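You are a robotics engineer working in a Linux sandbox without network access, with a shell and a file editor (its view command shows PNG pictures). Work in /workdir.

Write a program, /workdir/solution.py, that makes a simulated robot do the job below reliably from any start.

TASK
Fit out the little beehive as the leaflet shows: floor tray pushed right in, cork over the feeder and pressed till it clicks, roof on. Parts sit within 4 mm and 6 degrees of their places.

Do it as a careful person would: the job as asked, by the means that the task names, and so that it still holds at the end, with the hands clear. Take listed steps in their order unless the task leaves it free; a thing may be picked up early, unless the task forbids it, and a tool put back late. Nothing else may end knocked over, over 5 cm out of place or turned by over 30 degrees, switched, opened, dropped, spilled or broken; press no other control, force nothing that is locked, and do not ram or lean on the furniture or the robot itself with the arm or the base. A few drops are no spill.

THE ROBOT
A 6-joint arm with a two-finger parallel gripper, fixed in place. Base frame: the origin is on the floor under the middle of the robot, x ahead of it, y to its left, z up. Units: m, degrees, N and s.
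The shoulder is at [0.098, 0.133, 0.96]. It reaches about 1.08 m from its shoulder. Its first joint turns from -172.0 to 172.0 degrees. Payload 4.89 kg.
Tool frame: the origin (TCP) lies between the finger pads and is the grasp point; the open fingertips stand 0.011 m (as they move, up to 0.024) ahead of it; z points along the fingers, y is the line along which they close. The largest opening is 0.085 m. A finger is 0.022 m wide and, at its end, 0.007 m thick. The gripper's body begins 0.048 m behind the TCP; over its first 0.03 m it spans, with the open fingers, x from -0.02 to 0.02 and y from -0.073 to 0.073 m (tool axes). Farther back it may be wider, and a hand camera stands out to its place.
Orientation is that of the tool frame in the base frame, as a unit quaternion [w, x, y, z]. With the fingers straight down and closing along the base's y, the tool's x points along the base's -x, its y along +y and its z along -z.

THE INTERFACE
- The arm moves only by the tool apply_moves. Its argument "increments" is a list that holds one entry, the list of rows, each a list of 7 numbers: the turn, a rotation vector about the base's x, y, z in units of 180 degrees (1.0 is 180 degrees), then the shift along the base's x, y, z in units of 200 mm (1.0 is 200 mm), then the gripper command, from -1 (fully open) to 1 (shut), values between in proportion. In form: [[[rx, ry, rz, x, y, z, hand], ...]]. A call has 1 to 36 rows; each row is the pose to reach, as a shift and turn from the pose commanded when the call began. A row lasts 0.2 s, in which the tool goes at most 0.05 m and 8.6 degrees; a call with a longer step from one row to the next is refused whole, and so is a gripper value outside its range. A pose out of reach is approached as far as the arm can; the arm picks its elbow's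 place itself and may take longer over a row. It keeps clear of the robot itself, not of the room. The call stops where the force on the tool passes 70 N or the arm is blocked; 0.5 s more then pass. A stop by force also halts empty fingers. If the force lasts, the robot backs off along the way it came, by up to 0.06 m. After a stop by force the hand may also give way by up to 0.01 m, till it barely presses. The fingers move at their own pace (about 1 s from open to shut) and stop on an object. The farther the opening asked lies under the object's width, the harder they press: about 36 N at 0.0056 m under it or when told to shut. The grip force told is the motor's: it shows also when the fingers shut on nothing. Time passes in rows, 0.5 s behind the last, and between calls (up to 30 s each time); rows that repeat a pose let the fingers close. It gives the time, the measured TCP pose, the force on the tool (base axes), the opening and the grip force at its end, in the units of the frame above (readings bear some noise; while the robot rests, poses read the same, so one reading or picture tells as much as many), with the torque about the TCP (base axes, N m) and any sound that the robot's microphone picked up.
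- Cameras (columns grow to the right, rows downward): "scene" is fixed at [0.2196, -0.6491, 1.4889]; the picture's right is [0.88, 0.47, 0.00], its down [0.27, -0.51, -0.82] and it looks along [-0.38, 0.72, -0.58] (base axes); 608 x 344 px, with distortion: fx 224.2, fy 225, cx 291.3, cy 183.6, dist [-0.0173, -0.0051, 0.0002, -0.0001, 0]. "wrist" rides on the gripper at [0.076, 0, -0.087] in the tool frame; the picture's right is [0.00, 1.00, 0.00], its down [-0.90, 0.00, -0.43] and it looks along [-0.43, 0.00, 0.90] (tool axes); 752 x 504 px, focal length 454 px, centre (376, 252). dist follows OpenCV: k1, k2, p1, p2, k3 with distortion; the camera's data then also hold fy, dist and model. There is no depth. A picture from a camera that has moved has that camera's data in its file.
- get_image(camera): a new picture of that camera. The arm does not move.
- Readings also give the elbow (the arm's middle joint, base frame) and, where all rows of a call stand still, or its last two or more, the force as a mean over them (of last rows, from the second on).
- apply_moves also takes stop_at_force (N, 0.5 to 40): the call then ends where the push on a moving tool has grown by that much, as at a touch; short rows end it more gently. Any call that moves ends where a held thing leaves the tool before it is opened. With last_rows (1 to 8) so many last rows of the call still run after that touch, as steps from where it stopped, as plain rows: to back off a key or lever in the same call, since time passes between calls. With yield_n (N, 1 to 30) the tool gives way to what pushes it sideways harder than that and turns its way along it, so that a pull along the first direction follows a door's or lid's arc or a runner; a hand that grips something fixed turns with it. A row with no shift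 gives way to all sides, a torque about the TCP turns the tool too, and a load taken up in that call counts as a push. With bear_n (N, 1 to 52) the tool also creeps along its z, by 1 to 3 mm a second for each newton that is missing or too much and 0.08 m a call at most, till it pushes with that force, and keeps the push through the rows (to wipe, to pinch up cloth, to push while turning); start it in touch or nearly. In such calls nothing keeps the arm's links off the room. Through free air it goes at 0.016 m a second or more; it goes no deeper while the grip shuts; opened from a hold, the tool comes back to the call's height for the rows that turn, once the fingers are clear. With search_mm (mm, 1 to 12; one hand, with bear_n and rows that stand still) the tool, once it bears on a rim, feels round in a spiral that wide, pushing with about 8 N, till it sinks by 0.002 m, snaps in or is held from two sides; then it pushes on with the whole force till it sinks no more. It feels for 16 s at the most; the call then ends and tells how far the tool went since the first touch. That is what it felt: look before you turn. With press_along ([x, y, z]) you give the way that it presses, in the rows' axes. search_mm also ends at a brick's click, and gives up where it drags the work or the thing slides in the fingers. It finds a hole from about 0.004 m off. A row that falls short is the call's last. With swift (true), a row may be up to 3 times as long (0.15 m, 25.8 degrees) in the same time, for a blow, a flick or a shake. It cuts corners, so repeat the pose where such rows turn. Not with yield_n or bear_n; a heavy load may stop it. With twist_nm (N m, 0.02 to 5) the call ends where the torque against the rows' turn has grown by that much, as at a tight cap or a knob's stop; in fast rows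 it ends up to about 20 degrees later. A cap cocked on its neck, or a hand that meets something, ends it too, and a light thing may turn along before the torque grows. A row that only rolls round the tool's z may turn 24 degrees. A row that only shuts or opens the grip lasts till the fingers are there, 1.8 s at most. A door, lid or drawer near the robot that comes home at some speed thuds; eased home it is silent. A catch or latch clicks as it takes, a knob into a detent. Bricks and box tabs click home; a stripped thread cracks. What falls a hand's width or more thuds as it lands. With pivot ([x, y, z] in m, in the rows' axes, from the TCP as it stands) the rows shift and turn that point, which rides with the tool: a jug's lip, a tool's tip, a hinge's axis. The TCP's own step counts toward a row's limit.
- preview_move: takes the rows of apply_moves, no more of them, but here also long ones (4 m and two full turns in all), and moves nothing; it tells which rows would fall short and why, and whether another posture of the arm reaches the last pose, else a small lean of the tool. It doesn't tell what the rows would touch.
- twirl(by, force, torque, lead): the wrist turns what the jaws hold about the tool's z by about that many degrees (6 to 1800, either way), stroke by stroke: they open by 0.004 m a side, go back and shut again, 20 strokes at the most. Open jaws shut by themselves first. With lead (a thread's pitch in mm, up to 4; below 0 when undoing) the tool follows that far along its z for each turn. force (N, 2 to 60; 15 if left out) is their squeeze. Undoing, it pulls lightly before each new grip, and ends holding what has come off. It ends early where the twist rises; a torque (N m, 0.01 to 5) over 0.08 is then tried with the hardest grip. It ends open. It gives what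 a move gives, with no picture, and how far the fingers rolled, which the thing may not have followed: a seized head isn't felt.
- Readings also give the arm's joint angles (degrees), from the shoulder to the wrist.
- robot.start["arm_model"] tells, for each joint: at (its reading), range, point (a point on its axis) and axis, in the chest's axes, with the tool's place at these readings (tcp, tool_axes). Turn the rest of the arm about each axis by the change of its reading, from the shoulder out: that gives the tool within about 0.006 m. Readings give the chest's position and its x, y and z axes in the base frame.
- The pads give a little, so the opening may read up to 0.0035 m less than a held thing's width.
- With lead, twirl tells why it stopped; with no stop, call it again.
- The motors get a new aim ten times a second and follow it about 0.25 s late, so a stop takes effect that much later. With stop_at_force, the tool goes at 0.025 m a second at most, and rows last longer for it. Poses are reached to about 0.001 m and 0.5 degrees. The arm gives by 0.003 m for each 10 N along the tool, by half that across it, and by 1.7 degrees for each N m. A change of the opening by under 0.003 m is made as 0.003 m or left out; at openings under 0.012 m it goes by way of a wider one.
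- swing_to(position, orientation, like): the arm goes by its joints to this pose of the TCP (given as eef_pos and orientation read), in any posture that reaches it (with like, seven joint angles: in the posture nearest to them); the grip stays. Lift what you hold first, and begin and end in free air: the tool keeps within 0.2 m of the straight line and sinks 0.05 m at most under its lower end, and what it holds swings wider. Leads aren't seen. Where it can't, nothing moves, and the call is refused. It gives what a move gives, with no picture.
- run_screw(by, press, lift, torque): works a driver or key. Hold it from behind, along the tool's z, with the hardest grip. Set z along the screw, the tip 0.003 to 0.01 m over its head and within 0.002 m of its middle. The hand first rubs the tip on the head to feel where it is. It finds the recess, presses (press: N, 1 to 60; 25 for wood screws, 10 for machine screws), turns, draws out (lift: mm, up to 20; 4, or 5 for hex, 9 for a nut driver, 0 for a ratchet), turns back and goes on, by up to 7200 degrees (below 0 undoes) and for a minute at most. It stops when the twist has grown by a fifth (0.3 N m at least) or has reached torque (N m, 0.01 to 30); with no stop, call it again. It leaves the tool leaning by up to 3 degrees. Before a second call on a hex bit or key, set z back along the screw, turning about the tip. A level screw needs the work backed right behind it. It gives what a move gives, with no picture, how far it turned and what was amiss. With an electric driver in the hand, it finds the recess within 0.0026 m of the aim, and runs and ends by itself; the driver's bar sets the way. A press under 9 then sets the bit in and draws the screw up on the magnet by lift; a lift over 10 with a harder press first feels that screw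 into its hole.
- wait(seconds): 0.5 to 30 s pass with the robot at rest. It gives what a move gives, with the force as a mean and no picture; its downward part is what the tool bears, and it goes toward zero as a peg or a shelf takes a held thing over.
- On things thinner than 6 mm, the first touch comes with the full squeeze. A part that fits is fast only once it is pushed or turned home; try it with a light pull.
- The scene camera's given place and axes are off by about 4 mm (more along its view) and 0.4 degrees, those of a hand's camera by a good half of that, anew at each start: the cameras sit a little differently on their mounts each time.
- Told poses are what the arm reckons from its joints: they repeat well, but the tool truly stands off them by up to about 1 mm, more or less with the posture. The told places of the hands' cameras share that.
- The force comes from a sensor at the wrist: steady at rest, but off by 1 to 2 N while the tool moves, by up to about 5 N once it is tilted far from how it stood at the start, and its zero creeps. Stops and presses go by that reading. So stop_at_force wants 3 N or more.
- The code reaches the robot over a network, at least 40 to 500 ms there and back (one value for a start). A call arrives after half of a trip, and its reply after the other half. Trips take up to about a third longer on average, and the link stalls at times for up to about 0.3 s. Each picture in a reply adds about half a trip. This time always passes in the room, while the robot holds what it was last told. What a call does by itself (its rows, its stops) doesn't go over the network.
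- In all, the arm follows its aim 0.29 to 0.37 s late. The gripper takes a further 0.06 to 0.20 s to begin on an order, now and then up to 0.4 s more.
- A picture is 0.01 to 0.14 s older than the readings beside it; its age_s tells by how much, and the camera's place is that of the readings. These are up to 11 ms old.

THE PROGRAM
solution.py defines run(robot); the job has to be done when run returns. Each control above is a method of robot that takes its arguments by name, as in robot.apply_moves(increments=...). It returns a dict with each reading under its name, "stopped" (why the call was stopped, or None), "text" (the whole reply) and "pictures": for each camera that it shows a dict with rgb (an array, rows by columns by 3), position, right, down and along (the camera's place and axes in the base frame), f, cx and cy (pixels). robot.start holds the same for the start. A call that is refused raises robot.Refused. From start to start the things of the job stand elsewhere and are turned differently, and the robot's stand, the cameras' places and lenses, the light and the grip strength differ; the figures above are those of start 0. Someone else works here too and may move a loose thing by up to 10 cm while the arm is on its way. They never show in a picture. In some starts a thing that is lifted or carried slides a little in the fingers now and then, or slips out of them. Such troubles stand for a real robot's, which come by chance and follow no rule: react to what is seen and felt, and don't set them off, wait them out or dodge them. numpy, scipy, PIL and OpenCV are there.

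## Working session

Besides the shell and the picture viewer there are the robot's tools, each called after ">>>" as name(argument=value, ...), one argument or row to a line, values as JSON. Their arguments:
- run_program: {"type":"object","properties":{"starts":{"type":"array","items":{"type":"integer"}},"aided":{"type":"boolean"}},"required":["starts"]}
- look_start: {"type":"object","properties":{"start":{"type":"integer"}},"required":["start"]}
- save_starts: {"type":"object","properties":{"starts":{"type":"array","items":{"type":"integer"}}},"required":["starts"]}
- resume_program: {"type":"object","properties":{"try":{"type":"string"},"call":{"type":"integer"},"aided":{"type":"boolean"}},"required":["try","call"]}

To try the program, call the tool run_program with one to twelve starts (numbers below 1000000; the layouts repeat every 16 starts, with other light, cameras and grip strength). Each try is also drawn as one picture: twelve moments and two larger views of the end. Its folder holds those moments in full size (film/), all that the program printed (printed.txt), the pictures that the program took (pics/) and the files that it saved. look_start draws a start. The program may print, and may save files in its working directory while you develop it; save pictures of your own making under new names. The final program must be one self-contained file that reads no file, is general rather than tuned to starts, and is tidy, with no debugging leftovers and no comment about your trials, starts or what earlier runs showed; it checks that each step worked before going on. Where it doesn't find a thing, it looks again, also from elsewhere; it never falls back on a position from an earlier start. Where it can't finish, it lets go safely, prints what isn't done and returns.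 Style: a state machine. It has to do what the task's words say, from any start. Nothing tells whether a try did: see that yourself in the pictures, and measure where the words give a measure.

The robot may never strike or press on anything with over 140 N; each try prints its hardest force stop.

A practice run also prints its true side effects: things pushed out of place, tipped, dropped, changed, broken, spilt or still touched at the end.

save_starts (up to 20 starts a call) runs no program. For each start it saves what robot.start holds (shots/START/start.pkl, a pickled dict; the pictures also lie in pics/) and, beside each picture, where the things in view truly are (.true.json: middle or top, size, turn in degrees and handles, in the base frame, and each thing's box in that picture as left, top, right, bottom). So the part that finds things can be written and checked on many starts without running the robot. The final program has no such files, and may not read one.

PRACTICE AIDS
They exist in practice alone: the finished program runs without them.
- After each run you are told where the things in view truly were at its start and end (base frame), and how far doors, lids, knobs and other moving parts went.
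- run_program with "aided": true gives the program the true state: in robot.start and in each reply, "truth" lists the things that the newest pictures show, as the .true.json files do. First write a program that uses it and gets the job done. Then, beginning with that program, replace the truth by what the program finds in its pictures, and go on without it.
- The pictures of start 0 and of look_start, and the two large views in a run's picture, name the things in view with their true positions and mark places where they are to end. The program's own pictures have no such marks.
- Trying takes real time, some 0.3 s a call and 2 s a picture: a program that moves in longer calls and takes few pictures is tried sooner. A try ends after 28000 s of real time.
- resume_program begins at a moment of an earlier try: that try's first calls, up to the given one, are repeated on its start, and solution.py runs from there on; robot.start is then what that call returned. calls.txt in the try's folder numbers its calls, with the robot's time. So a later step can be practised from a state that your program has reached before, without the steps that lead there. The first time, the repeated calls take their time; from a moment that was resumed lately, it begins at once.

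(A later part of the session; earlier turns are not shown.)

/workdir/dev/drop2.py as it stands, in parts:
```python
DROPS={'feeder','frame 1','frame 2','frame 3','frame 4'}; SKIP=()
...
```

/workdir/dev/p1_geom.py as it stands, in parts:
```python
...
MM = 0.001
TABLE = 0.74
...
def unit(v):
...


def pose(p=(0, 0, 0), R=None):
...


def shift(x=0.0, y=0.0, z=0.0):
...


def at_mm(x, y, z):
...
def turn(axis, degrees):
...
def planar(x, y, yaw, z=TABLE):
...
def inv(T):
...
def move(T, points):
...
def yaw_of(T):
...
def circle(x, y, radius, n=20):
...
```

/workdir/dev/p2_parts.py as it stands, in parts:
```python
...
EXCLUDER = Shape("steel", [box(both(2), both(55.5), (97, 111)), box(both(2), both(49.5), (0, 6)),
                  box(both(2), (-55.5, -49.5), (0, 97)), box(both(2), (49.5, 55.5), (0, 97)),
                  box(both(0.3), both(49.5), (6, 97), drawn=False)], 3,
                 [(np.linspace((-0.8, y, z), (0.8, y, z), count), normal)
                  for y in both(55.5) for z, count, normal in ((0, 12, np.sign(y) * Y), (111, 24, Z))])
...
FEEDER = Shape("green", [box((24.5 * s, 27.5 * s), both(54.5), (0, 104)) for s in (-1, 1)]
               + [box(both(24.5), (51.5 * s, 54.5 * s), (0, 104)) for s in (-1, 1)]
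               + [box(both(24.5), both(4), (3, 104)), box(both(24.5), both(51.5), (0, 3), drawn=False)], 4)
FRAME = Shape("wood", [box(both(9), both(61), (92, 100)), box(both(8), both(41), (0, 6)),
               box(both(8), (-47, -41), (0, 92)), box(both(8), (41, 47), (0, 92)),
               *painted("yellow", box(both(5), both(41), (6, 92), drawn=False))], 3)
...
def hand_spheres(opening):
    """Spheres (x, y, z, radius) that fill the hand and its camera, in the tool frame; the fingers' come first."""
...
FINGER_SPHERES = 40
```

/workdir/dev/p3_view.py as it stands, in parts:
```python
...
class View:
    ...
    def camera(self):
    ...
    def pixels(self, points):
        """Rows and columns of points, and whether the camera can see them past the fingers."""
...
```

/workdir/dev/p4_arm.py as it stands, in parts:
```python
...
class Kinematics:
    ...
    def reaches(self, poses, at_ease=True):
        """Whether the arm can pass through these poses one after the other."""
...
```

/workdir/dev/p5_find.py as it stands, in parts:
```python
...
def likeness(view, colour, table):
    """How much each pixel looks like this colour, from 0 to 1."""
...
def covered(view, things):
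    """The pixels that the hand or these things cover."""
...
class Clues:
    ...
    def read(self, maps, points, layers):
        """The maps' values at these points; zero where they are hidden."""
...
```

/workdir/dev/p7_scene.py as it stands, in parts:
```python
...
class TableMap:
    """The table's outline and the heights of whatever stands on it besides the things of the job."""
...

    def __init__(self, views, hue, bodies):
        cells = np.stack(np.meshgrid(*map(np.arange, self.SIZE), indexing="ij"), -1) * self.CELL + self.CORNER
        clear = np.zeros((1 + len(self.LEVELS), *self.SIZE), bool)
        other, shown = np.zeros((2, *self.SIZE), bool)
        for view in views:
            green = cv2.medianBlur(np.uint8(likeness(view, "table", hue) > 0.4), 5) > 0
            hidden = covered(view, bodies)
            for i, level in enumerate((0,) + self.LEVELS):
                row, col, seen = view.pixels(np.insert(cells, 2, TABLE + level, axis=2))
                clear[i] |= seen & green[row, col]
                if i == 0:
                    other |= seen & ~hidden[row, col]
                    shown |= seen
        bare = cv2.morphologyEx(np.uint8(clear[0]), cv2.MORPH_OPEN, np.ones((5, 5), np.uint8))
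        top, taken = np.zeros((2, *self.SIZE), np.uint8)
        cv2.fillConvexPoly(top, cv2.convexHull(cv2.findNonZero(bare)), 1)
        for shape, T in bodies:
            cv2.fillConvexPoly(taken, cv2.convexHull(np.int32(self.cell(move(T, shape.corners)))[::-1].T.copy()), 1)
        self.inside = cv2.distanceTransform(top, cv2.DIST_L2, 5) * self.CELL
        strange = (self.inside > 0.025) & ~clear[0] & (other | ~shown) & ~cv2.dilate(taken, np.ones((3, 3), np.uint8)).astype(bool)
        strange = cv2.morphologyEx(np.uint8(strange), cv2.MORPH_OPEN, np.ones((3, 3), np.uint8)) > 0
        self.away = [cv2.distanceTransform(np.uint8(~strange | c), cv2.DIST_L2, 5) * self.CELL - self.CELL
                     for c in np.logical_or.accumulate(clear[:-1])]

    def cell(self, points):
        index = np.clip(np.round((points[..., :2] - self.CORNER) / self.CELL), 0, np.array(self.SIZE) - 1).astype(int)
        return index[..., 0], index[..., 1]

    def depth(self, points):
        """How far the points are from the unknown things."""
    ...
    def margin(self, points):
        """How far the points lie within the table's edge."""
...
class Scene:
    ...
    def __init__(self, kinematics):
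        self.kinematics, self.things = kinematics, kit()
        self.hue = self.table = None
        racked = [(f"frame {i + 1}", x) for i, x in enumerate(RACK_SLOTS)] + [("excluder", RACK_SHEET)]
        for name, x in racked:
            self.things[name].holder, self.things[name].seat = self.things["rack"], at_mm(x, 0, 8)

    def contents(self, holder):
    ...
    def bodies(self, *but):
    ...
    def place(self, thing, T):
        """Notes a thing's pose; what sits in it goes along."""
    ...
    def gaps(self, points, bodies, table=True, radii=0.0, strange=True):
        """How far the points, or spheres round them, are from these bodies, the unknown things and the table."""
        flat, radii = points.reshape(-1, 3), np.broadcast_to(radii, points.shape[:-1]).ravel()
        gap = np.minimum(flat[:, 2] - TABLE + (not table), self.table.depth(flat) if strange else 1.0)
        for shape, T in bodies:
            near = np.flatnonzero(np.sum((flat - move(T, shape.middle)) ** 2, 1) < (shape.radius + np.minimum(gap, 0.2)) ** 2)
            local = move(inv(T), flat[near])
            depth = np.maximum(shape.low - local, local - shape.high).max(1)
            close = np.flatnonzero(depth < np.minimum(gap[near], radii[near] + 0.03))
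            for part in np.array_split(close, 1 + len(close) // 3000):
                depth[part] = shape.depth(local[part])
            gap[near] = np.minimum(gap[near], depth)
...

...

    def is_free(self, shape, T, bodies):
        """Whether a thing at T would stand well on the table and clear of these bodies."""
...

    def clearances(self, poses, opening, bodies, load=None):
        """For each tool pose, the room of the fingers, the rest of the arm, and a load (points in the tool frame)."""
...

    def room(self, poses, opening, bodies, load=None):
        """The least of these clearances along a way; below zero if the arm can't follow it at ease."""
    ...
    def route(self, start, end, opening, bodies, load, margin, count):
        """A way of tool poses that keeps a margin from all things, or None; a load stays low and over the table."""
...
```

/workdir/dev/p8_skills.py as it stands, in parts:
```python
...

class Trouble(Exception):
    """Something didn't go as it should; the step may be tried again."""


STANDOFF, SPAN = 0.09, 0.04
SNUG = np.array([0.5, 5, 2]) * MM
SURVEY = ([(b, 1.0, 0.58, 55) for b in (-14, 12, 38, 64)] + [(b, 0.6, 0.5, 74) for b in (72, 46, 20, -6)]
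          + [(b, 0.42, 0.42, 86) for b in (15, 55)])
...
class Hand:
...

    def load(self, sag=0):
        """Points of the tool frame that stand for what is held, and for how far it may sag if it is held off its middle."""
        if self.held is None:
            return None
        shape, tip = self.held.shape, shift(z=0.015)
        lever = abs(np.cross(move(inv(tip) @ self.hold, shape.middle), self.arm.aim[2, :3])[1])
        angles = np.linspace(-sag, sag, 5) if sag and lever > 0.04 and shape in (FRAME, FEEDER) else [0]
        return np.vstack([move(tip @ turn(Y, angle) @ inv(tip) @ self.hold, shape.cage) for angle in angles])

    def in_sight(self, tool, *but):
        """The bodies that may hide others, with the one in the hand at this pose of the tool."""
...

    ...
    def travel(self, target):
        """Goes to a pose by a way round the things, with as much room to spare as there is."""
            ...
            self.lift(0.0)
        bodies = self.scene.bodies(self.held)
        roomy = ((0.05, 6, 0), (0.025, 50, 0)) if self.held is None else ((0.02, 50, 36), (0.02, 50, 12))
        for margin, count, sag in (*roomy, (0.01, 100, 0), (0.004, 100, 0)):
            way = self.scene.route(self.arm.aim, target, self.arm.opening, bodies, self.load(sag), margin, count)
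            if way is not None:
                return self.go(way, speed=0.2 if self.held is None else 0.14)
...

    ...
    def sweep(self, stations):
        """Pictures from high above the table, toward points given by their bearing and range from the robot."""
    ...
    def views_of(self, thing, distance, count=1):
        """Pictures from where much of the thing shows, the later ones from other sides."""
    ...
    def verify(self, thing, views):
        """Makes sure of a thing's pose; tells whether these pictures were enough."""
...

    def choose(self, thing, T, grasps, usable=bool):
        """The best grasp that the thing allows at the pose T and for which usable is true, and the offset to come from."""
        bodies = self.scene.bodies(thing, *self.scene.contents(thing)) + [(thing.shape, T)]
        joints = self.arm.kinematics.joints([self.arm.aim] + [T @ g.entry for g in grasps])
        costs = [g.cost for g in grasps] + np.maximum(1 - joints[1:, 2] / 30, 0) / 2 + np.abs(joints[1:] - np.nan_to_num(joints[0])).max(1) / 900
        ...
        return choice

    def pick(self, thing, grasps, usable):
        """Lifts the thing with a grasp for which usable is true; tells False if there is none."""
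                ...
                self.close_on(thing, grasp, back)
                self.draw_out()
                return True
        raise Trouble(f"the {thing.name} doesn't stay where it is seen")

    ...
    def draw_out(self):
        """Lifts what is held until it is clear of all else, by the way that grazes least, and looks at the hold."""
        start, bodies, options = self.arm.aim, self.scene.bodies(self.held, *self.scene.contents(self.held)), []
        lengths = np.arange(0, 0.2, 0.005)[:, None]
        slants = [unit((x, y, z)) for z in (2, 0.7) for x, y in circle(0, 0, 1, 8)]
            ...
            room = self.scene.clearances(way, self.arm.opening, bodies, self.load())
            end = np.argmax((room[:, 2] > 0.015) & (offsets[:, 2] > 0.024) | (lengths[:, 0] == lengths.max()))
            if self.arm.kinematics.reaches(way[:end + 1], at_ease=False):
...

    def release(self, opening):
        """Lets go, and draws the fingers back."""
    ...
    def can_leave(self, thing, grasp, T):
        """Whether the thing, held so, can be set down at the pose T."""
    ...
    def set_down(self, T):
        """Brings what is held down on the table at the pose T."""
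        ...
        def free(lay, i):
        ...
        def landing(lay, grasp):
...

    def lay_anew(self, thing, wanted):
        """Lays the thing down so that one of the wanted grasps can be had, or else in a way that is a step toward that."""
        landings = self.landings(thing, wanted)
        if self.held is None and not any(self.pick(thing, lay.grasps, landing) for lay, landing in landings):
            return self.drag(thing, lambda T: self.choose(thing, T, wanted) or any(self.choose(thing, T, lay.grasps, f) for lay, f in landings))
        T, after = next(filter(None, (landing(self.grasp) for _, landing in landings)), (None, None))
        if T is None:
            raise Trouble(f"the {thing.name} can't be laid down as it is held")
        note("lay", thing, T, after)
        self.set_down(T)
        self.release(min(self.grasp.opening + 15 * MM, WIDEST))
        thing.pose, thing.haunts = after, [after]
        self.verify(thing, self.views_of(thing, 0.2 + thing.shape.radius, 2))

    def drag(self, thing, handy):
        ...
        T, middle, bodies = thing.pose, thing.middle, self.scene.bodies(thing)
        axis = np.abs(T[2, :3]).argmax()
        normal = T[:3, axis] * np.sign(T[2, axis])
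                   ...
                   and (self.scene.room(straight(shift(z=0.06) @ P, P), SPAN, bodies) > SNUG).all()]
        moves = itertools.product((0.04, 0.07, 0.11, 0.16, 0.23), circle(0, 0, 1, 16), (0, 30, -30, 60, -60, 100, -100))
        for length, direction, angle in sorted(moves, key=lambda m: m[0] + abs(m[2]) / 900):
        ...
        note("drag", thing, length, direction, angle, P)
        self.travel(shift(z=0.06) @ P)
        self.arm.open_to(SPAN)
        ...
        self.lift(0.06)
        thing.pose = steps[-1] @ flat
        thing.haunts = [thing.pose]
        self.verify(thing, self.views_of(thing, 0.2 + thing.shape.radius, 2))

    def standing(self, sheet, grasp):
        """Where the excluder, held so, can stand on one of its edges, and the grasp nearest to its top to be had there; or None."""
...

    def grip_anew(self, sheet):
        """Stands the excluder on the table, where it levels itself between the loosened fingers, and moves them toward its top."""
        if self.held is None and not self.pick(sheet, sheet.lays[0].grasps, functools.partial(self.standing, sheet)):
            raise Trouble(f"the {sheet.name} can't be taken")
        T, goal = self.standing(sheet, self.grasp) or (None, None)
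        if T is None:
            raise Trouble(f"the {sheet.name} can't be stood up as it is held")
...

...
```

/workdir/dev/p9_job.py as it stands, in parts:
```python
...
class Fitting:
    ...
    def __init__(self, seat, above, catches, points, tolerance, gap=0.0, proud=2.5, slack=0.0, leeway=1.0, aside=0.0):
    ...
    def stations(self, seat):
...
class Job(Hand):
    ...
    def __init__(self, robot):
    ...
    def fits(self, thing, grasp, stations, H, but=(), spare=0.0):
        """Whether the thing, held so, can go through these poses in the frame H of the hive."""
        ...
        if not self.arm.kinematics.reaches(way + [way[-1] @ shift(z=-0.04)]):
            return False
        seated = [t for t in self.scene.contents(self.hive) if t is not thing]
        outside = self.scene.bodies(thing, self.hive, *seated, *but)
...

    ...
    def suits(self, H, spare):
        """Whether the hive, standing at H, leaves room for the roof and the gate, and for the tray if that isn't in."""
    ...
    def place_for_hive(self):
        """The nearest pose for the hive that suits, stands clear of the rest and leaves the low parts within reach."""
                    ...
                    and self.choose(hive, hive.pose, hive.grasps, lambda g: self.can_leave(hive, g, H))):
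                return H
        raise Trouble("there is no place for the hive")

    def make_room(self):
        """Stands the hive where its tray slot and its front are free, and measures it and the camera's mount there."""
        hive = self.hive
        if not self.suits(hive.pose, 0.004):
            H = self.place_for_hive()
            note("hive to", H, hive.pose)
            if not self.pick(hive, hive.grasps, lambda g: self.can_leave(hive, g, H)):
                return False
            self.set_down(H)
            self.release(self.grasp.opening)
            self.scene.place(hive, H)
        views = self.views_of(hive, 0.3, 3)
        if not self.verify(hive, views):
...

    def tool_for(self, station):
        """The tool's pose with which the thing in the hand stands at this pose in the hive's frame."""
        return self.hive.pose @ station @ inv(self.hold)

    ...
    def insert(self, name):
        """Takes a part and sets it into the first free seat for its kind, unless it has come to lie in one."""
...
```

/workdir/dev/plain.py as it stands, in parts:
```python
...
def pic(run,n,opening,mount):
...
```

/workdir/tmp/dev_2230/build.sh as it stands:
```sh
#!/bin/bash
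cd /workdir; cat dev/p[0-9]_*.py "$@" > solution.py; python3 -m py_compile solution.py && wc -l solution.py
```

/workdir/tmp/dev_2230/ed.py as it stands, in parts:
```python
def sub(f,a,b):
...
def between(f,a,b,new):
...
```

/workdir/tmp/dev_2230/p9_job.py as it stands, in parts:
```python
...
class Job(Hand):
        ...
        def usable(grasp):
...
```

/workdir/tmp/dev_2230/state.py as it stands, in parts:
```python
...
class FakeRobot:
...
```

```bash
cd /workdir; cat >> dev/plain.py <<'E'
def quick(s,run='042'):
    r=f'{run}_start{s}'; J=Job(FakeRobot()); P,hue,err=ld(f'/workdir/tmp/sv_{s}.pkl'); J.arm.mount.error=err; J.scene.hue=hue
    ns=[int(f.split('/')[-1][:3]) for f in sorted(glob.glob(f'/workdir/runs/{r}/pics/*_wrist.png'))][1:11]
    J.V=[pic(r,n,WIDEST,J.arm.mount) for n in ns]; J.view=J.V[-1]; J.arm.aim=J.arm.tool=J.view.tool
    for k,T in P.items(): J.things[k].pose=T
    J.scene.table=TableMap(J.V,hue,J.scene.bodies()); return J
E
sed -n 60,80p dev/p3_view.py; cat > tmp/b2.py <<'E'
exec(open('/workdir/dev/plain.py').read())
def note(*a): pass
def near_edge(self, views, hue, foot):
    rays, points = foot[:2] + np.arange(0.12, 0.9, MM)[:, None, None] * circle(0, 0, 1, 360), []
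    for view in (v for v in views if self.margin(v.camera[:3, 3]) > 0.02):
        row, col, seen = view.pixels(np.insert(rays, 2, TABLE, axis=2))
        first = np.argmax(seen & (cv2.medianBlur(np.uint8(likeness(view, "table", hue) > 0.4), 9) > 0)[row, col], 0)
        points += [rays[i, k] for k, i in enumerate(first) if i > 10 and seen[i - 10, k]]
    points=np.array(points)
    pairs = points[np.random.default_rng(0).integers(len(points), size=(2, 300))]
    along=pairs[1]-pairs[0]; along/=np.linalg.norm(along,axis=1,keepdims=True)+1e-9
    d=np.abs(np.cross(along[:,None],points-pairs[0][:,None]))
    d[np.linalg.norm(along,axis=1)<0.5]=1
    inl=d[(d<0.003).sum(1).argmax()]<0.003
    c=points[inl].mean(0); n=np.linalg.svd(points[inl]-c,full_matrices=False)[2][1]; n*=np.sign(n@(foot[:2]-c))
    return c,n,inl,points
for s in range(146,158):
    J=quick(s); foot=J.arm.kinematics.shoulder
    c,n,inl,points=near_edge(J.scene.table,J.V,J.scene.hue,foot); t=np.array([-n[1],n[0]])
    c0=c+t*((foot[:2]-c)@t); ss=(points[inl]-c0)@t
    ins=np.arange(-1.2,1.2,0.01); m=J.scene.table.margin(np.c_[c0-0.1*n+ins[:,None]*t,0*ins])>0
    rack=J.things['rack']; rc=move(rack.pose,RACK.corners)[:,:2]; hv=move(J.hive.pose,HIVE.corners)[:,:2]
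    ok=[]
    for x in np.arange(-0.8,0.85,0.05):
        good=[]
        for a in range(-60,61,15):
          for roll in (1,-1):
            for skew in (0,14,28):
              z=move(turn(Z,a),np.r_[-n,0]); z=z*np.cos(np.radians(skew))-Z*np.sin(np.radians(skew)); xx=unit(np.cross(Z,z))*roll
              T=pose(np.r_[c0+x*t+0.03*n,TABLE+0.003],np.array([xx,np.cross(z,xx),z]).T)
              if J.arm.kinematics.reaches([T@shift(z=-0.09),T,shift(z=0.04)@T]): good.append(skew)
        ok.append('.' if not good else str(min(good)//14))
    print(s,'dist %.3f'%((foot[:2]-c)@n),'ang %.1f'%np.degrees(np.arctan2(*n[::-1])),'inl %d/%d'%(inl.sum(),len(inl)),'sd %.1f'%(np.std((points[inl]-c)@n)*1000),'table %.2f..%.2f'%(ins[m].min(),ins[m].max()),
      'rack %.2f..%.2f in %.3f'%(((rc-c0)@t).min(),((rc-c0)@t).max(),-((rc-c0)@n).max()),'hive %.2f..%.2f in %.2f'%(((hv-c0)@t).min(),((hv-c0)@t).max(),-((hv-c0)@n).max()),''.join(ok[:16]),''.join(ok[16:]))
E
python3 -W ignore tmp/b2.py
```

```text
                [2 * p1 * x * y + p2 * (r + 2 * x * x), p1 * (r + 2 * y * y) + 2 * p2 * x * y], -1)
        uv = xy * self.f + self.centre
        return uv, ahead & (uv > border).all(-1) & (uv < self.size - 1 - border).all(-1)

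    def pixels(self, points):
        """Rows and columns of points, and whether the camera can see them past the fingers."""
        uv, inside = self.project(points)
        col = np.clip(uv[..., 0] + 0.5, 0, self.size[0] - 1).astype(int)
        row = np.clip(uv[..., 1] + 0.5, 0, self.size[1] - 1).astype(int)
        return row, col, inside & ~self.hand[row, col]

    def rays(self, step):
        """Directions, in the base frame, through the middles of squares of so many pixels; of depth one."""
        uv = np.stack(np.meshgrid(*(np.arange(n // step) * step + (step - 1) / 2 for n in self.size)), -1)
        K = np.array([[self.f[0], 0, self.centre[0]], [0, self.f[1], self.centre[1]], [0, 0, 1]])
        xy = cv2.undistortPoints(uv.reshape(-1, 1, 2), K, self.dist).reshape(uv.shape)
        return np.insert(xy, 2, 1, axis=2) @ self.camera[:3, :3].T

    def unhidden(self, points, things):
        clear = np.ones(len(points), bool)
        for shape, T in things:
146 dist 0.320 ang -135.1 inl 242/320 sd 0.7 table -0.49..0.90 rack 0.30..0.53 in 0.044 hive 0.08..0.26 in 0.04 22..2222........ .0000000000000011
147 dist 0.319 ang -135.0 inl 224/288 sd 0.6 table -0.34..1.05 rack 0.51..0.73 in 0.055 hive 0.24..0.49 in 0.10 .2..2222........ .0000000000000011
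148 dist 0.270 ang -135.0 inl 231/318 sd 0.8 table -0.39..1.00 rack 0.46..0.67 in 0.062 hive 0.23..0.41 in 0.12 2...221122...... .0000000000000011
149 dist 0.370 ang -134.9 inl 247/319 sd 0.5 table -0.39..1.00 rack 0.47..0.69 in 0.080 hive 0.19..0.45 in 0.12 222222.......... 00000000000001111
150 dist 0.319 ang -134.9 inl 238/306 sd 0.5 table -0.43..0.95 rack 0.38..0.61 in 0.039 hive 0.15..0.35 in 0.08 .2..2222........ .0000000000000011
151 dist 0.320 ang -135.0 inl 243/303 sd 0.6 table -0.49..0.90 rack 0.37..0.58 in 0.078 hive 0.10..0.34 in 0.04 .2..2222........ .0000000000000011
152 dist 0.270 ang -135.0 inl 236/350 sd 0.8 table -0.49..0.91 rack 0.35..0.58 in 0.033 hive 0.11..0.30 in 0.04 2...221122...... .0000000000000011
153 dist 0.320 ang -135.0 inl 230/298 sd 0.6 table -0.39..1.00 rack 0.45..0.67 in 0.069 hive 0.17..0.42 in 0.10 22..2222........ .0000000000000011
154 dist 0.370 ang -135.0 inl 247/324 sd 0.5 table -0.44..0.95 rack 0.39..0.61 in 0.047 hive 0.18..0.37 in 0.09 222222.........0 00000000000001111
155 dist 0.269 ang -135.0 inl 234/358 sd 0.7 table -0.44..0.95 rack 0.42..0.63 in 0.078 hive 0.13..0.33 in 0.11 2...221122...... .0000000000000011
156 dist 0.420 ang -135.0 inl 137/199 sd 0.5 table -0.54..0.85 rack 0.32..0.53 in 0.079 hive 0.03..0.27 in 0.08 2122.2........00 00000000000001111
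157 dist 0.320 ang -135.0 inl 239/319 sd 0.7 table -0.53..0.86 rack 0.32..0.53 in 0.078 hive 0.03..0.26 in 0.09 .2..2222........ .0000000000000011
```

```bash
cd /workdir; cp -r dev tmp/dev_042; sed -n 1,22p dev/p1_geom.py; cat dev/ed.py; cat dev/drop2.py; cat tmp/opt.py
```

```text
"""Fits out the little beehive as its leaflet shows.

The hand camera finds each part by fitting its solid model to the edges in the pictures. A state machine then takes
the leaflet's steps in order; each one plans a grasp and a way, looks at the part in the hand, sets it in with force
stops, and checks the outcome by sight before the next begins.
"""
import collections
import copy
import functools
import itertools

import cv2
import numpy as np
from scipy.spatial import ConvexHull, KDTree
from scipy.spatial.transform import Rotation

MM = 0.001
TABLE = 0.74
X, Y, Z = np.eye(3)


# ---------------------------------------------------------------- poses
def sub(f,a,b):
    f='/workdir/dev/'+f; s=open(f).read(); assert a in s,(f,a); assert s.count(a)==1,(f,a,s.count(a)); open(f,'w').write(s.replace(a,b))
def between(f,a,b,new):
    f='/workdir/dev/'+f; s=open(f).read(); i=s.index(a); j=s.index(b,i) if b else len(s); open(f,'w').write(s[:i]+new+s[j:])

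DROPS={'feeder','frame 1','frame 2','frame 3','frame 4'}; SKIP=()
_follow=Arm.follow; _armed=[None]; _rng=[None]
def _fl(self,way,speed=0.2,**o):
    J=_J
    if J.held is not None and J.held.name==_armed[0] and speed==0.14 and len(way)>12 and (J.held.name!='gate' or _rng[0].random()<0.6):
        _armed[0]=None; k=max(2,int(len(way)*_rng[0].uniform(0.1,1))); _follow(self,way[:k],speed,**o)
        self.open_to(min(J.grasp.width+0.014,WIDEST)); self.run([self.aim]*3); self.open_to(0.0)
        note('DROP',J.held.name.replace(' ','_'),_n[0],_n[0]+4,self.tool@J.hold); return None
    return _follow(self,way,speed,**o)
Arm.follow=_fl
def run(robot):
    job=Job(robot); _rng[0]=np.random.default_rng(int(abs(robot.start['eef_pos'][0])*1e7)%100000+SEED); res=[]
    for task,enter in STATES.items():
        if any(s in task for s in SKIP): continue
        _armed[0]=next((n for n in DROPS if task.startswith(f'put the {n} ')),None); troubled=done=False; armed=_armed[0]
        for tries in range(4):
            note('STATE',task)
            try:
                if troubled: job.resume()
                done,troubled=enter(job),False
            except (Trouble,robot.Refused) as e:
                note('TROUBLE',e); last=str(e)[:60]; job.recover(); troubled=True
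            if done: break
        if armed or not done: res.append(f'{armed or task}:{tries if done else "FAIL "+(last if troubled else "")}')
        note('RESULT',task,done,tries)
        if armed and not done: job.things[armed].given_up=1
        if job.held: job.recover()
    job.leave_off(); print(*res,sep='; ')
SEED=0
SEED=0
SKIP=('feeder','frame','crown','cork','roof','check','push'); DROPS=set()
```

```bash
cd /workdir; python3 - <<'E'
import sys; sys.path.insert(0,'dev')
from ed import *
sub('p1_geom.py','from scipy.spatial import ConvexHull','from scipy.sparse.csgraph import dijkstra\nfrom scipy.spatial import ConvexHull')
# ---- table
sub('p7_scene.py','''    def __init__(self, views, hue, bodies):
        cells =''','''    def __init__(self, views, hue, bodies):
        self.hue, self.edge = hue, None
        cells =''')
sub('p7_scene.py','''            green = cv2.medianBlur(np.uint8(likeness(view, "table", hue) > 0.4), 5) > 0
            hidden = covered(view, bodies)
''','''            green, hidden = self.green(view), covered(view, bodies)
''')
sub('p7_scene.py','''    def cell(self, points):
''','''    def green(self, view):
        return cv2.medianBlur(np.uint8(likeness(view, "table", self.hue) > 0.4), 5) > 0

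    def find_edge(self, views, foot):
        """Measures the edge nearest to the robot's foot, as a frame whose x points off the table.

        Only pictures from over the table count: the others show its side, which has the same colour.
        """
        rays, points = foot + np.arange(0.12, 0.9, MM)[:, None, None] * circle(0, 0, 1, 360), []
        for view in (v for v in views if self.margin(v.camera[:3, 3]) > 0.02):
            row, col, seen = view.pixels(np.insert(rays, 2, TABLE, axis=2))
            first = np.argmax(seen & self.green(view)[row, col], 0)
            points += [rays[i, k] - foot for k, i in enumerate(first) if i > 10 and seen[i - 10, k]]
        ranges = np.round(np.reshape(points, (-1, 2)) @ circle(0, 0, 1, 1440).T / (3 * MM))
        votes = np.array([np.bincount(np.int32(r[r > 0]), minlength=400) for r in ranges.T])
        bearing, distance = np.unravel_index(votes.argmax(), votes.shape)
        if votes.max() < 40:
            raise Trouble("the table's edge can't be made out")
        self.edge = planar(*foot, bearing / 4 + 180) @ shift(-3 * MM * distance)

    def beyond(self, points):
        """How far the points lie outside that edge; until it is measured, the table counts as endless."""
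        return np.full(points.shape[:-1], -1.0) if self.edge is None else (points - self.edge[:3, 3]) @ self.edge[:3, 0]

    def cell(self, points):
''')
sub('p8_skills.py','''class Trouble(Exception):
    """Something didn't go as it should; the step may be tried again."""


''','')
sub('p1_geom.py','''X, Y, Z = np.eye(3)
''','''X, Y, Z = np.eye(3)


class Trouble(Exception):
    """Something didn't go as it should; the step may be tried again."""
''')
sub('p7_scene.py','''        self.hue = self.table = None
''','''        self.hue = self.table = None
        self.kept = []
''')
sub('p7_scene.py','''        gap = np.minimum(flat[:, 2] - TABLE + (not table), self.table.depth(flat) if strange else 1.0)
''','''        ground = np.maximum(flat[:, 2] - TABLE + (not table), self.table.beyond(flat))
        gap = np.minimum(ground, self.table.depth(flat) if strange else 1.0)
''')
between('p7_scene.py','    def is_free(self','    def clearances(','''    def intrusion(self, shape, T):
        """How far a thing at T reaches into the ground that is being kept free, given as circles."""
        points = move(T, shape.cage)[:, :2]
        return max((radius - np.linalg.norm(points - centre, axis=1).min() for centre, radius in self.kept), default=-1.0)

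    def is_free(self, shape, T, bodies):
        """Whether a thing at T would stand well on the table, clear of these bodies and of the ground kept free."""
        foot = move(T, shape.cage) * (1, 1, 0) + (0, 0, TABLE + 0.003)
        return (self.table.margin(foot).min() > 0.03 and self.intrusion(shape, T) < -0.03
                and self.gaps(np.vstack([foot, foot + 0.03 * Z]), bodies, table=False).min() > 0.015)

    def loose(self, *but):
        """The things of the job that stand on the table by themselves, and so may be moved."""
        return [thing for thing in self.things.values() if thing.grasps and thing.holder is None and thing not in but]

    def lane(self, thing, goals, costs):
        """Places along the best way to slide a thing to one of the goals, that one first; loose things only hinder."""
        cells = self.cells(0.015)
        points = np.insert(np.vstack([thing.middle[:2], goals, cells[self.table.margin(cells) > 0.045]]), 2, TABLE + 0.003, axis=1)
        fixed, loose = (np.maximum(thing.shape.radius + 0.007 - self.gaps(points, bodies, table=False), 0) / 0.02
                        for bodies in (self.bodies(*self.loose()), [other.body for other in self.loose(thing)]))
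        tree, tolls = KDTree(points), 1 + 3 * fixed ** 4 + np.minimum(loose, 2) ** 3
        lengths, before = dijkstra(tree.sparse_distance_matrix(tree, 0.04).multiply(tolls).tocsr(), indices=0, return_predecessors=True)
        way = [1 + np.argmin(lengths[1:1 + len(goals)] + costs)]
        while before[way[-1]] > 0:
            way.append(before[way[-1]])
        return points[way, :2]

''')
# ---- skills
between('p8_skills.py','    def load(self','    def in_sight(','''    def unsure(self):
        """Whether the excluder is held otherwise than planned; it shows only edge on, too little to go by."""
        return self.held.shape is EXCLUDER and self.grasp not in self.held.grasps

    def load(self, sag=0):
        """Points of the tool frame that stand for what is held, and for how far it may sag or have turned in the fingers."""
        if self.held is None:
            return None
        shape, tip = self.held.shape, shift(z=0.015)
        lever = abs(np.cross(move(inv(tip) @ self.hold, shape.middle), self.arm.aim[2, :3])[1])
        angles = np.linspace(-sag, sag, 5) if sag and (lever > 0.04 and shape in (FRAME, FEEDER) or self.unsure()) else [0]
        return np.vstack([move(tip @ turn(Y, angle) @ inv(tip) @ self.hold, shape.cage) for angle in angles])

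    def obstacles(self):
        """The bodies that aren't being carried."""
        return self.scene.bodies() if self.held is None else self.scene.bodies(self.held, *self.scene.contents(self.held))

''')
sub('p8_skills.py','''        bodies = self.scene.bodies(self.held)
        roomy = ((0.05, 6, 0), (0.025, 50, 0)) if self.held is None else ((0.02, 50, 36), (0.02, 50, 12))
        for margin, count, sag in (*roomy, (0.01, 100, 0), (0.004, 100, 0)):
            way = self.scene.route(self.arm.aim, target, self.arm.opening, bodies, self.load(sag), margin, count)
''','''        if self.held is None:
            roomy = [(0.05, 6, 0), (0.025, 50, 0)]
        else:
            roomy = [(0.045, 50, 20)] * self.unsure() + [(0.02, 50, 36), (0.02, 50, 12)]
        for margin, count, sag in (*roomy, (0.01, 100, 0), (0.004, 100, 0)):
            way = self.scene.route(self.arm.aim, target, self.arm.opening, self.obstacles(), self.load(sag), margin, count)
''')
sub('p8_skills.py','''    def choose(self, thing, T, grasps, usable=bool):
        """The best grasp that the thing allows at the pose T and for which usable is true, and the offset to come from."""
        bodies = self.scene.bodies(thing, *self.scene.contents(thing)) + [(thing.shape, T)]
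''','''    def choose(self, thing, T, grasps, usable=bool, but=()):
        """The best grasp that the thing allows at the pose T and for which usable is true, and the offset to come from."""
        bodies = self.scene.bodies(thing, *but) + [(thing.shape, T)]
''')
sub('p8_skills.py','''        start, bodies, options = self.arm.aim, self.scene.bodies(self.held, *self.scene.contents(self.held)), []
''','''        start, bodies, clear, options = self.arm.aim, self.obstacles(), 0.035 if self.unsure() else 0.015, []
''')
sub('p8_skills.py','(room[:, 2] > 0.015) &','(room[:, 2] > clear) &')
between('p8_skills.py','    def lay_anew(','        note("lay", thing, T, after)','''    def lay_anew(self, thing, wanted):
        """Lays or slides the thing so that one of the wanted grasps can be had, or a step toward that; tells whether it could."""
        landings = self.landings(thing, wanted)

        def handy(T):
            return self.scene.is_free(thing.shape, T, self.scene.bodies(thing)) and (
                self.choose(thing, T, wanted) or any(self.choose(thing, T, lay.grasps, landing) for lay, landing in landings))

        if self.held is None and not any(self.pick(thing, lay.grasps, landing) for lay, landing in landings):
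            return self.drag(thing, SLIDES, handy)
        T, after = next(filter(None, (landing(self.grasp) for _, landing in landings)), (None, None))
        if T is None:
            raise Trouble(f"the {thing.name} can't be laid down as it is held")
''')
between('p8_skills.py','        thing.pose, thing.haunts = after, [after]','        axis = np.abs(T[2, :3]).argmax()','''        self.expect(thing, after)
        return True

    def expect(self, thing, T):
        """Looks at a thing that should have come to rest at the pose T."""
        thing.pose, thing.haunts = T, [T]
        self.verify(thing, self.views_of(thing, 0.2 + thing.shape.radius, 2))

    def drag(self, thing, slides, handy):
        """Presses two fingertips on a thing that lies about flat, and slides it; tells whether it could.

        It takes the first of the slides (a shift and a turn) that is free and ends at a pose for which handy is true.
        """
        T, middle, bodies = thing.pose, thing.middle, self.scene.bodies(thing)
''')
between('p8_skills.py','        moves = itertools.product((0.04','        self.travel(shift(z=0.06) @ P)','''        tips = hand_spheres(SPAN)[:FINGER_SPHERES, :3]
        tips = tips[tips[:, 2] == tips[:, 2].max()]
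        for offset, angle in slides if presses else []:
            steps = np.array([shift(*(middle[:2] + t * offset)) @ turn(Z, t ** 2 * angle) @ shift(*-middle[:2])
                              for t in np.linspace(0, 1, int(np.linalg.norm(offset) / 0.008) + 4)])
            gaps = self.scene.gaps(np.array([move(M @ T, thing.shape.cage) for M in steps]), bodies, table=False).min(1)
            if gaps.min() > min(gaps[0], 0) - 2 * MM and handy(steps[-1] @ flat):
                P = next((P for P in presses if self.scene.table.beyond(move(steps[-1] @ P, tips)).max() < -0.011
                          and (self.scene.room(steps @ P, SPAN, bodies) > SNUG).all()), None)
                if P is not None:
                    break
        else:
            return False
        note("drag", thing, offset, angle, P)
''')
between('p8_skills.py','        thing.pose = steps[-1] @ flat\n','    def standing(','''        self.expect(thing, steps[-1] @ flat)
        return True

    def lane_to_edge(self, sheet):
        """The way for the excluder, lying flat, to where it stands over the table's near edge and a level hand can take it."""
        scene, table, goals = self.scene, self.scene.table, []
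        if table.edge is None:
            table.find_edge(self.sweep(SURVEY[4:]), self.arm.kinematics.shoulder[:2])
        outer = [g for g in sheet.lays[0].grasps if g.pose[2, 3] > 0.1 and g.pose[2, 2] < -0.4]
        for along in np.arange(-0.9, 0.9, 0.025):
            T = table.edge @ at_mm(OVERHANG - 111, along / MM, 2) @ turn(Y, 90)
            if (table.margin(move(T, -0.02 * Z)) > 0.08
                    and scene.gaps(move(T, EXCLUDER.cage), scene.bodies(*scene.loose()), table=False).min() > 0.01
                    and (choice := self.choose(sheet, T, outer, but=scene.loose()))):
                goals.append((*move(T, EXCLUDER.middle)[:2], 0.15 * choice[0].cost))
        if not goals:
            raise Trouble(f"there is no place at the table's edge for the {sheet.name}")
        return scene.lane(sheet, np.array(goals)[:, :2], np.array(goals)[:, 2])

    def slide_along(self, sheet, lane):
        """Slides the excluder as far along its lane as it will go in one stroke, square to the table's edge if that may be."""
        square = (yaw_of(self.scene.table.edge) - yaw_of(sheet.pose @ turn(Z, 90)) + 45) % 90 - 45
        offsets = lane - sheet.middle[:2]
        slides = [(offsets[0], square)] if np.linalg.norm(offsets[0]) + abs(square) * MM > 0.012 else []
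        slides += [(offset, angle) for offset in offsets[1:] if np.linalg.norm(offset) > 0.035 for angle in (square, 0, 25, -25)]
        return self.drag(sheet, slides, lambda T: True)

''')
sub('p8_skills.py','''        """Stands the excluder on the table, where it levels itself between the loosened fingers, and moves them toward its top."""
''','''        """Stands the excluder on the table, where it levels itself between the loosened fingers, and moves them toward its top.

        Tells whether it could be taken for that.
        """
''')
sub('p8_skills.py','''            raise Trouble(f"the {sheet.name} can't be taken")
''','''            return False
''')
between('p8_skills.py','''        self.draw_out()

    def take(''',None,'''        self.draw_out()
        return True
''')
sub('p8_skills.py','''STANDOFF, SPAN = 0.09, 0.04
''','''STANDOFF, SPAN, OVERHANG = 0.09, 0.04, 27
SLIDES = sorted(((length * direction, angle) for length in (0.04, 0.07, 0.11, 0.16, 0.23) for direction in circle(0, 0, 1, 16)
                 for angle in (0, 30, -30, 60, -60, 100, -100)), key=lambda s: round(np.linalg.norm(s[0]) + abs(s[1]) / 900, 4))
''')
# ---- job
sub('p9_job.py','''                return H
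        raise Trouble("there is no place for the hive")
''','''                return H
        return None

    def move_hive(self):
        """Carries the hive to a better place; tells whether there is one."""
        hive, H = self.hive, self.place_for_hive()
        note("hive to", H, hive.pose)
        if H is None or not self.pick(hive, hive.grasps, lambda g: self.can_leave(hive, g, H)):
            return False
        self.set_down(H)
        self.release(self.grasp.opening)
        self.scene.place(hive, H)
        return True
''')
between('p9_job.py','        if not self.suits(hive.pose, 0.004):','        views = self.views_of(hive, 0.3, 3)','''        if not self.suits(hive.pose, 0.004) and not self.move_hive():
            raise Trouble("there is no place for the hive")
''')
sub('p9_job.py','''    def tool_for(self, station):
''','''    # getting hold of a part

    def take(self, thing, usable):
        """Gets the thing into the hand with a grasp for which usable is true, laying it anew first as often as it takes."""
        for _ in range(8):
            if (self.held is thing or self.pick(thing, thing.grasps, usable)) and usable(self.grasp) and not self.unsure():
                return
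            around = [(thing.middle[:2], thing.shape.radius + 0.08)]
            if thing.shape is not EXCLUDER:
                moved = self.lay_anew(thing, list(itertools.islice(filter(usable, sorted(thing.grasps, key=lambda g: g.cost)), 30)))
            elif not (moved := self.grip_anew(thing)) and abs(thing.pose[2, 0]) > 0.75:
                lane = self.lane_to_edge(thing)
                note("lane", lane[::3])
                moved, around = self.slide_along(thing, lane), [(point, thing.shape.radius + 0.015) for point in lane]
            if not moved:
                self.clear_ground(thing, around)
        raise Trouble(f"the {thing.name} doesn't come to lie so that it can be taken")

    def clear_ground(self, thing, circles):
        """Moves one loose neighbour of the thing out of these circles: the one that reaches farthest into them, if it can."""
        scene = self.scene
        beside = [t for t in scene.loose(thing) if np.any((np.abs(move(inv(t.pose), thing.middle) - t.shape.middle)
                                                           > t.shape.high - t.shape.middle)[:2])]
        try:
            scene.kept = circles
            for other in sorted((t for t in beside if scene.intrusion(*t.body) > 0), key=lambda t: -scene.intrusion(*t.body)):
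                note("clear", other, scene.intrusion(*other.body))
                if self.move_hive() if other is self.hive else self.lay_anew(other, other.grasps):
                    self.verify(self.hive, self.views_of(self.hive, 0.3, 2))
                    return self.expect(thing, thing.pose)
        finally:
            scene.kept = []
        raise Trouble(f"the {thing.name} can't be taken")

    # bringing it to the hive

    def tool_for(self, station):
''')
E
sed -n 156,163p dev/p1_geom.py; grep -n "FINGER_SPHERES" dev/p2_parts.py; grep -n "def yaw_of" -A2 dev/p1_geom.py; dev/build.sh dev/dbg.py
```

```text
def painted(colour, *solids):
    for solid in solids:
        solid.colour = solid.colour or colour
    return list(solids)


def circle(x, y, radius, n=20):
123:FINGER_SPHERES = 40
97:def yaw_of(T):
98-    return np.degrees(np.arctan2(T[1, 0], T[0, 0]))
99-
2557 solution.py
```

```bash
cd /workdir; grep -n "def circle" -A3 dev/p1_geom.py; cat > dev/dry.py <<'E'
# kinematic dry run of the rescue planner (no physics, no vision)
exec(open('/workdir/dev/plain.py').read())
LOG=[]; T0=[time.time()]
def note(*a):
    if a[0] in('drag','clear','lay','grasp'): LOG.append('%s:%s'%(a[0],a[1].name[:4])+('(%.0f,%.0f)'%(np.linalg.norm(a[2])*1000,a[3]) if a[0]=='drag' else '(%.1f)'%a[3] if a[0]=='grasp' else ''))
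def dry(s):
    J=quick(s); A=J.arm
    def follow(way,**o): A.aim=A.tool=way[-1]
    A.follow=follow; A.run=follow; A.settle=lambda *a,**k:None
    def open_to(o): A.opening=o
    A.open_to=open_to; J.check_hold=lambda:None; J.check_load=lambda:None; J.look=lambda:J.view
    def verify(t,v): J.scene.place(t,t.pose); return True
    J.verify=verify; J.sweep=lambda st:J.V[4:]
    def views_of(*a): A.aim=A.tool=J.V[-3].tool; A.opening=WIDEST; return []
    J.views_of=views_of
    def close_on(thing,grasp,back):
        A.aim=A.tool=thing.pose@grasp.entry; A.opening=grasp.width
        J.held,J.grasp=thing,grasp; J.hold=J.taken=inv(grasp.pose); J.origin,J.source=thing.pose,thing.holder; thing.holder=None
    J.close_on=close_on
    def feel(T,*a):
        if J.held is not None: T=shift(z=TABLE-move(T@J.hold,J.held.shape.corners)[:,2].min())@T
        A.aim=A.tool=T; return True
    J.feel=feel
    def shut(thing,grasp): J.held,J.grasp=thing,grasp; A.opening=grasp.width; return True
    J.shut=shut
    return J
def prepare(J,upto):
    if not J.suits(J.hive.pose,0.004): J.scene.place(J.hive,J.place_for_hive())
    J.tray.holder,J.tray.seat=J.hive,TRAY_HOME
    for n in FITTINGS:
        if n==upto: break
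        J.things[n].holder,J.things[n].seat=J.hive,FITTINGS[n].seat
    J.scene.place(J.hive,J.hive.pose)
def usable_for(J,name):
    thing,f=J.things[name],FITTINGS[name]
    return lambda g:any(J.fits(thing,g,f.stations(f.seat@T),J.hive.pose) for T in thing.turns)
def plan_view(J,extra=()):
    im=np.full((900,900,3),255,np.uint8); px=lambda p:(int(450-(p[1]-0.15)*650),int(880-(p[0]+0.02)*650))
    c=J.scene.cells(0.01)
    for p in c[J.scene.table.margin(c)>0]: cv2.circle(im,px(p),3,(200,230,200),-1)
    for p in c[J.scene.table.depth(np.c_[c,np.full(len(c),TABLE+0.003)])<0.004]: cv2.circle(im,px(p),3,(100,100,100),-1)
    for t in J.things.values():
        if t.pose is not None: cv2.polylines(im,[cv2.convexHull(np.int32([px(p) for p in move(t.pose,t.shape.corners)]))],True,(0,0,255) if t.shape is EXCLUDER else (0,0,0),2)
    for p in extra: cv2.circle(im,px(p),3,(255,0,0),-1)
    return im
E
cat > tmp/b3.py <<'E'
exec(open('/workdir/dev/dry.py').read())
search=lambda v,s,T,*a,**k:(T,1,100)
for s in map(int,sys.argv[1:]):
    J=dry(s); prepare(J,'excluder'); E=J.things['excluder']; base={n:(t.pose,t.holder) for n,t in J.things.items()}
    rng=np.random.default_rng(s); a,b=E.middle,J.hive.middle
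    for k in range(3):
        for n,(P,h) in base.items(): J.things[n].pose,J.things[n].holder=P,h
        J.held=None; J.scene.table.edge=None; J.views_of(); E.holder=None
        while True:
            p=a+(b-a)*rng.uniform(-0.2,0.9)+rng.normal(size=3)*0.09; T=planar(p[0],p[1],rng.uniform(0,360))@at_mm(-55.5,0,2)@turn(Y,90)
            if J.scene.gaps(move(T,EXCLUDER.cage),J.scene.bodies(E),table=False).min()>0.001 and J.scene.table.margin(p)>0.04: break
        E.pose=T; LOG.clear(); t=time.time(); im=plan_view(J)
        try: J.take(E,usable_for(J,'excluder')); r='OK'
        except Trouble as e: r='FAIL '+str(e); cv2.imwrite(f'tmp/f_{s}_{k}.png',np.hstack([im,plan_view(J)]))
        print(s,k,r,' '.join(LOG),'%.0fs'%(time.time()-t),flush=True)
E
(timeout 560 python3 tmp/b3.py 146 147 148 > tmp/b3a.txt 2>&1 &  timeout 560 python3 tmp/b3.py 157 156 155 > tmp/b3b.txt 2>&1; wait); cat tmp/b3a.txt tmp/b3b.txt
```

```text
163:def circle(x, y, radius, n=20):
164-    a = np.arange(n) * 2 * np.pi / n
165-    return np.stack([x + radius * np.cos(a), y + radius * np.sin(a)], 1)
166-
146 0 OK drag:excl(23,31) grasp:excl(0.9) lay:excl lay:excl 19s
146 1 FAIL the excluder can't be taken  4s
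146 2 OK drag:excl(12,30) grasp:excl(0.9) lay:excl lay:excl 19s
147 0 OK drag:excl(17,-29) grasp:excl(0.9) lay:excl lay:excl lay:excl 19s
147 1 OK drag:excl(58,-5) grasp:excl(0.5) lay:excl lay:excl 15s
147 2 FAIL the excluder can't be taken clear:cork grasp:cork(0.0) lay:cork 11s
148 0 OK drag:excl(103,-31) drag:excl(36,0) grasp:excl(1.8) 8s
148 1 OK drag:excl(21,-25) grasp:excl(0.5) lay:excl lay:excl lay:excl 22s
148 2 OK drag:excl(34,32) grasp:excl(0.5) lay:excl lay:excl 15s
157 0 OK drag:excl(83,23) clear:roof grasp:roof(0.0) lay:roof drag:excl(410,-25) drag:excl(162,25) drag:excl(36,0) grasp:excl(0.9) lay:excl lay:excl 36s
157 1 OK drag:excl(100,-33) clear:roof grasp:roof(0.0) lay:roof drag:excl(410,-25) drag:excl(162,25) drag:excl(36,0) grasp:excl(0.9) lay:excl lay:excl 35s
157 2 FAIL the excluder doesn't come to lie so that it can be taken drag:excl(48,-41) clear:roof grasp:roof(0.0) lay:roof drag:excl(416,-25) drag:excl(162,25) drag:excl(36,0) grasp:excl(0.9) lay:excl lay:excl lay:excl 41s
156 0 OK drag:excl(13,38) grasp:excl(0.9) lay:excl lay:excl 15s
156 1 OK drag:excl(9,9) grasp:excl(0.9) lay:excl lay:excl lay:excl 16s
156 2 OK drag:excl(11,22) grasp:excl(0.6) 4s
155 0 OK drag:excl(43,6) grasp:excl(1.2) lay:excl lay:excl lay:excl 13s
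155 1 OK drag:excl(44,-25) drag:excl(138,-37) drag:excl(93,0) grasp:excl(1.2) lay:excl lay:excl 19s
155 2 OK drag:excl(94,10) grasp:excl(0.3) 4s
```

```bash
cd /workdir; python3 -c "
import cv2,numpy as np
a=[cv2.imread(f'tmp/f_{n}.png') for n in ('146_1','147_2','157_2')]
cv2.imwrite('tmp/o.png',cv2.resize(np.vstack([np.hstack([x[:,:900] for x in a]),np.hstack([x[:,900:] for x in a])]),None,fx=0.55,fy=0.55,interpolation=cv2.INTER_AREA))"
```

```text
(no output)
```

View /workdir/tmp/o.png

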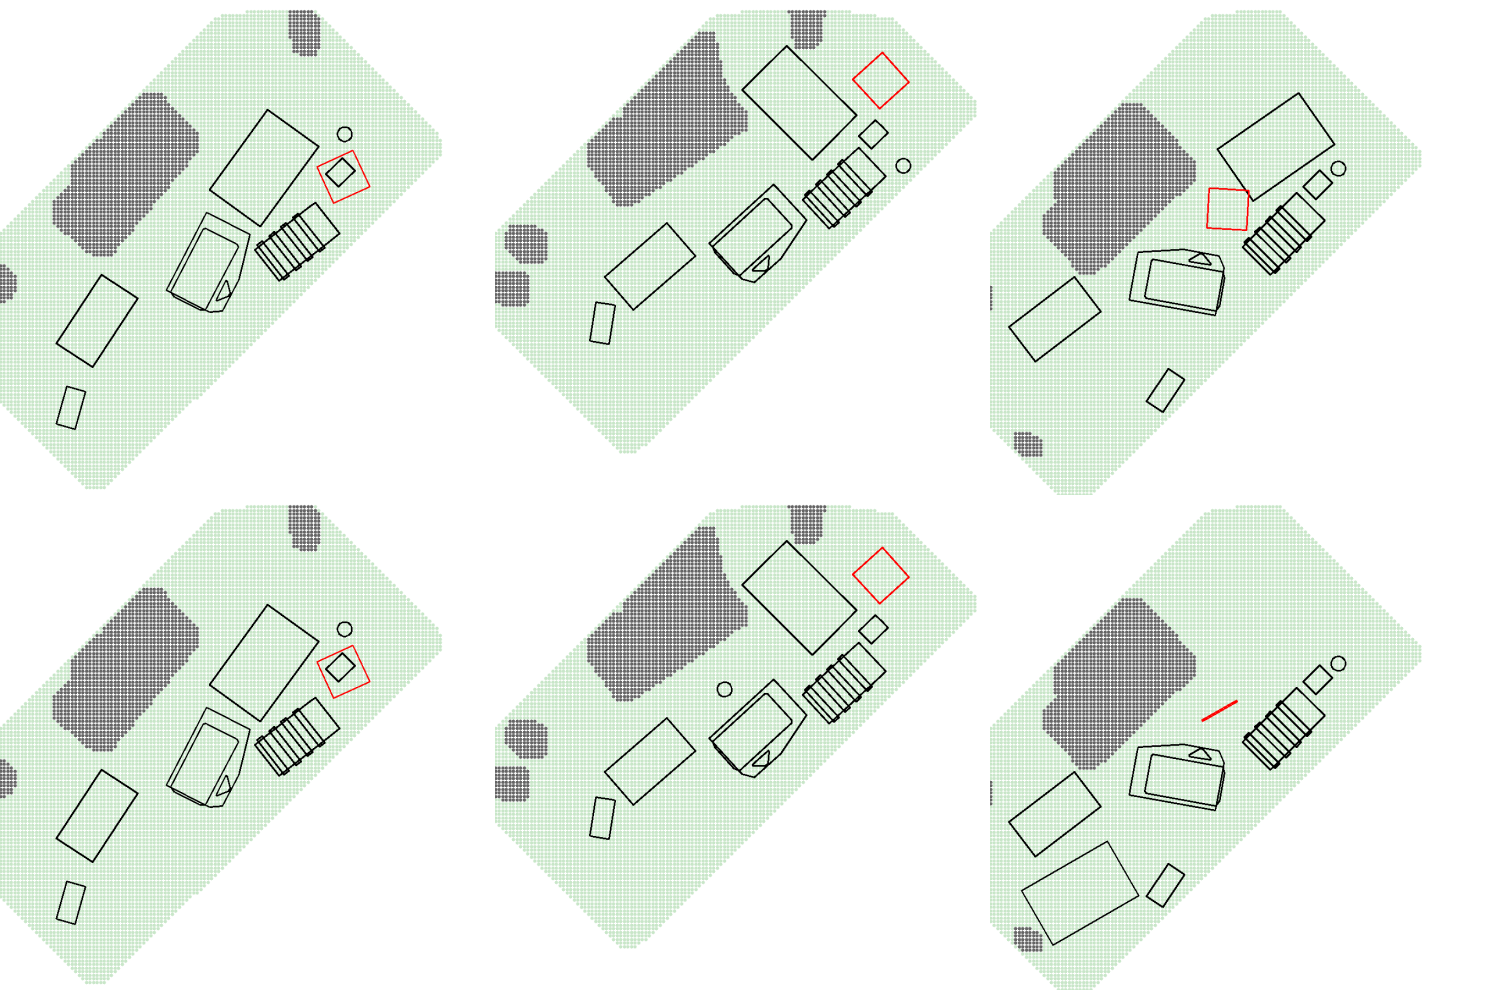

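```bash
cd /workdir; python3 - <<'E'
import sys; sys.path.insert(0,'dev')
from ed import *
sub('p9_job.py','        for _ in range(8):\n            if (self.held is thing','        for _ in range(12):\n            if (self.held is thing')
sub('p7_scene.py','''        tree, tolls = KDTree(points), 1 + 3 * fixed ** 4 + np.minimum(loose, 2) ** 3
''','''        far = np.maximum(np.linalg.norm(points[:, :2] - self.kinematics.shoulder[:2], axis=1) - 0.87, 0) / 0.04
        tree, tolls = KDTree(points), 1 + 3 * fixed ** 4 + np.minimum(loose, 2) ** 3 + far ** 3
''')
E
cat > tmp/opt.py <<'E'
SEED=11
SKIP=('feeder','frame','crown','cork','roof','check'); DROPS={'excluder'}
E
dev/build.sh dev/dbg.py dev/drop2.py tmp/opt.py
```

```text
2590 solution.py
```

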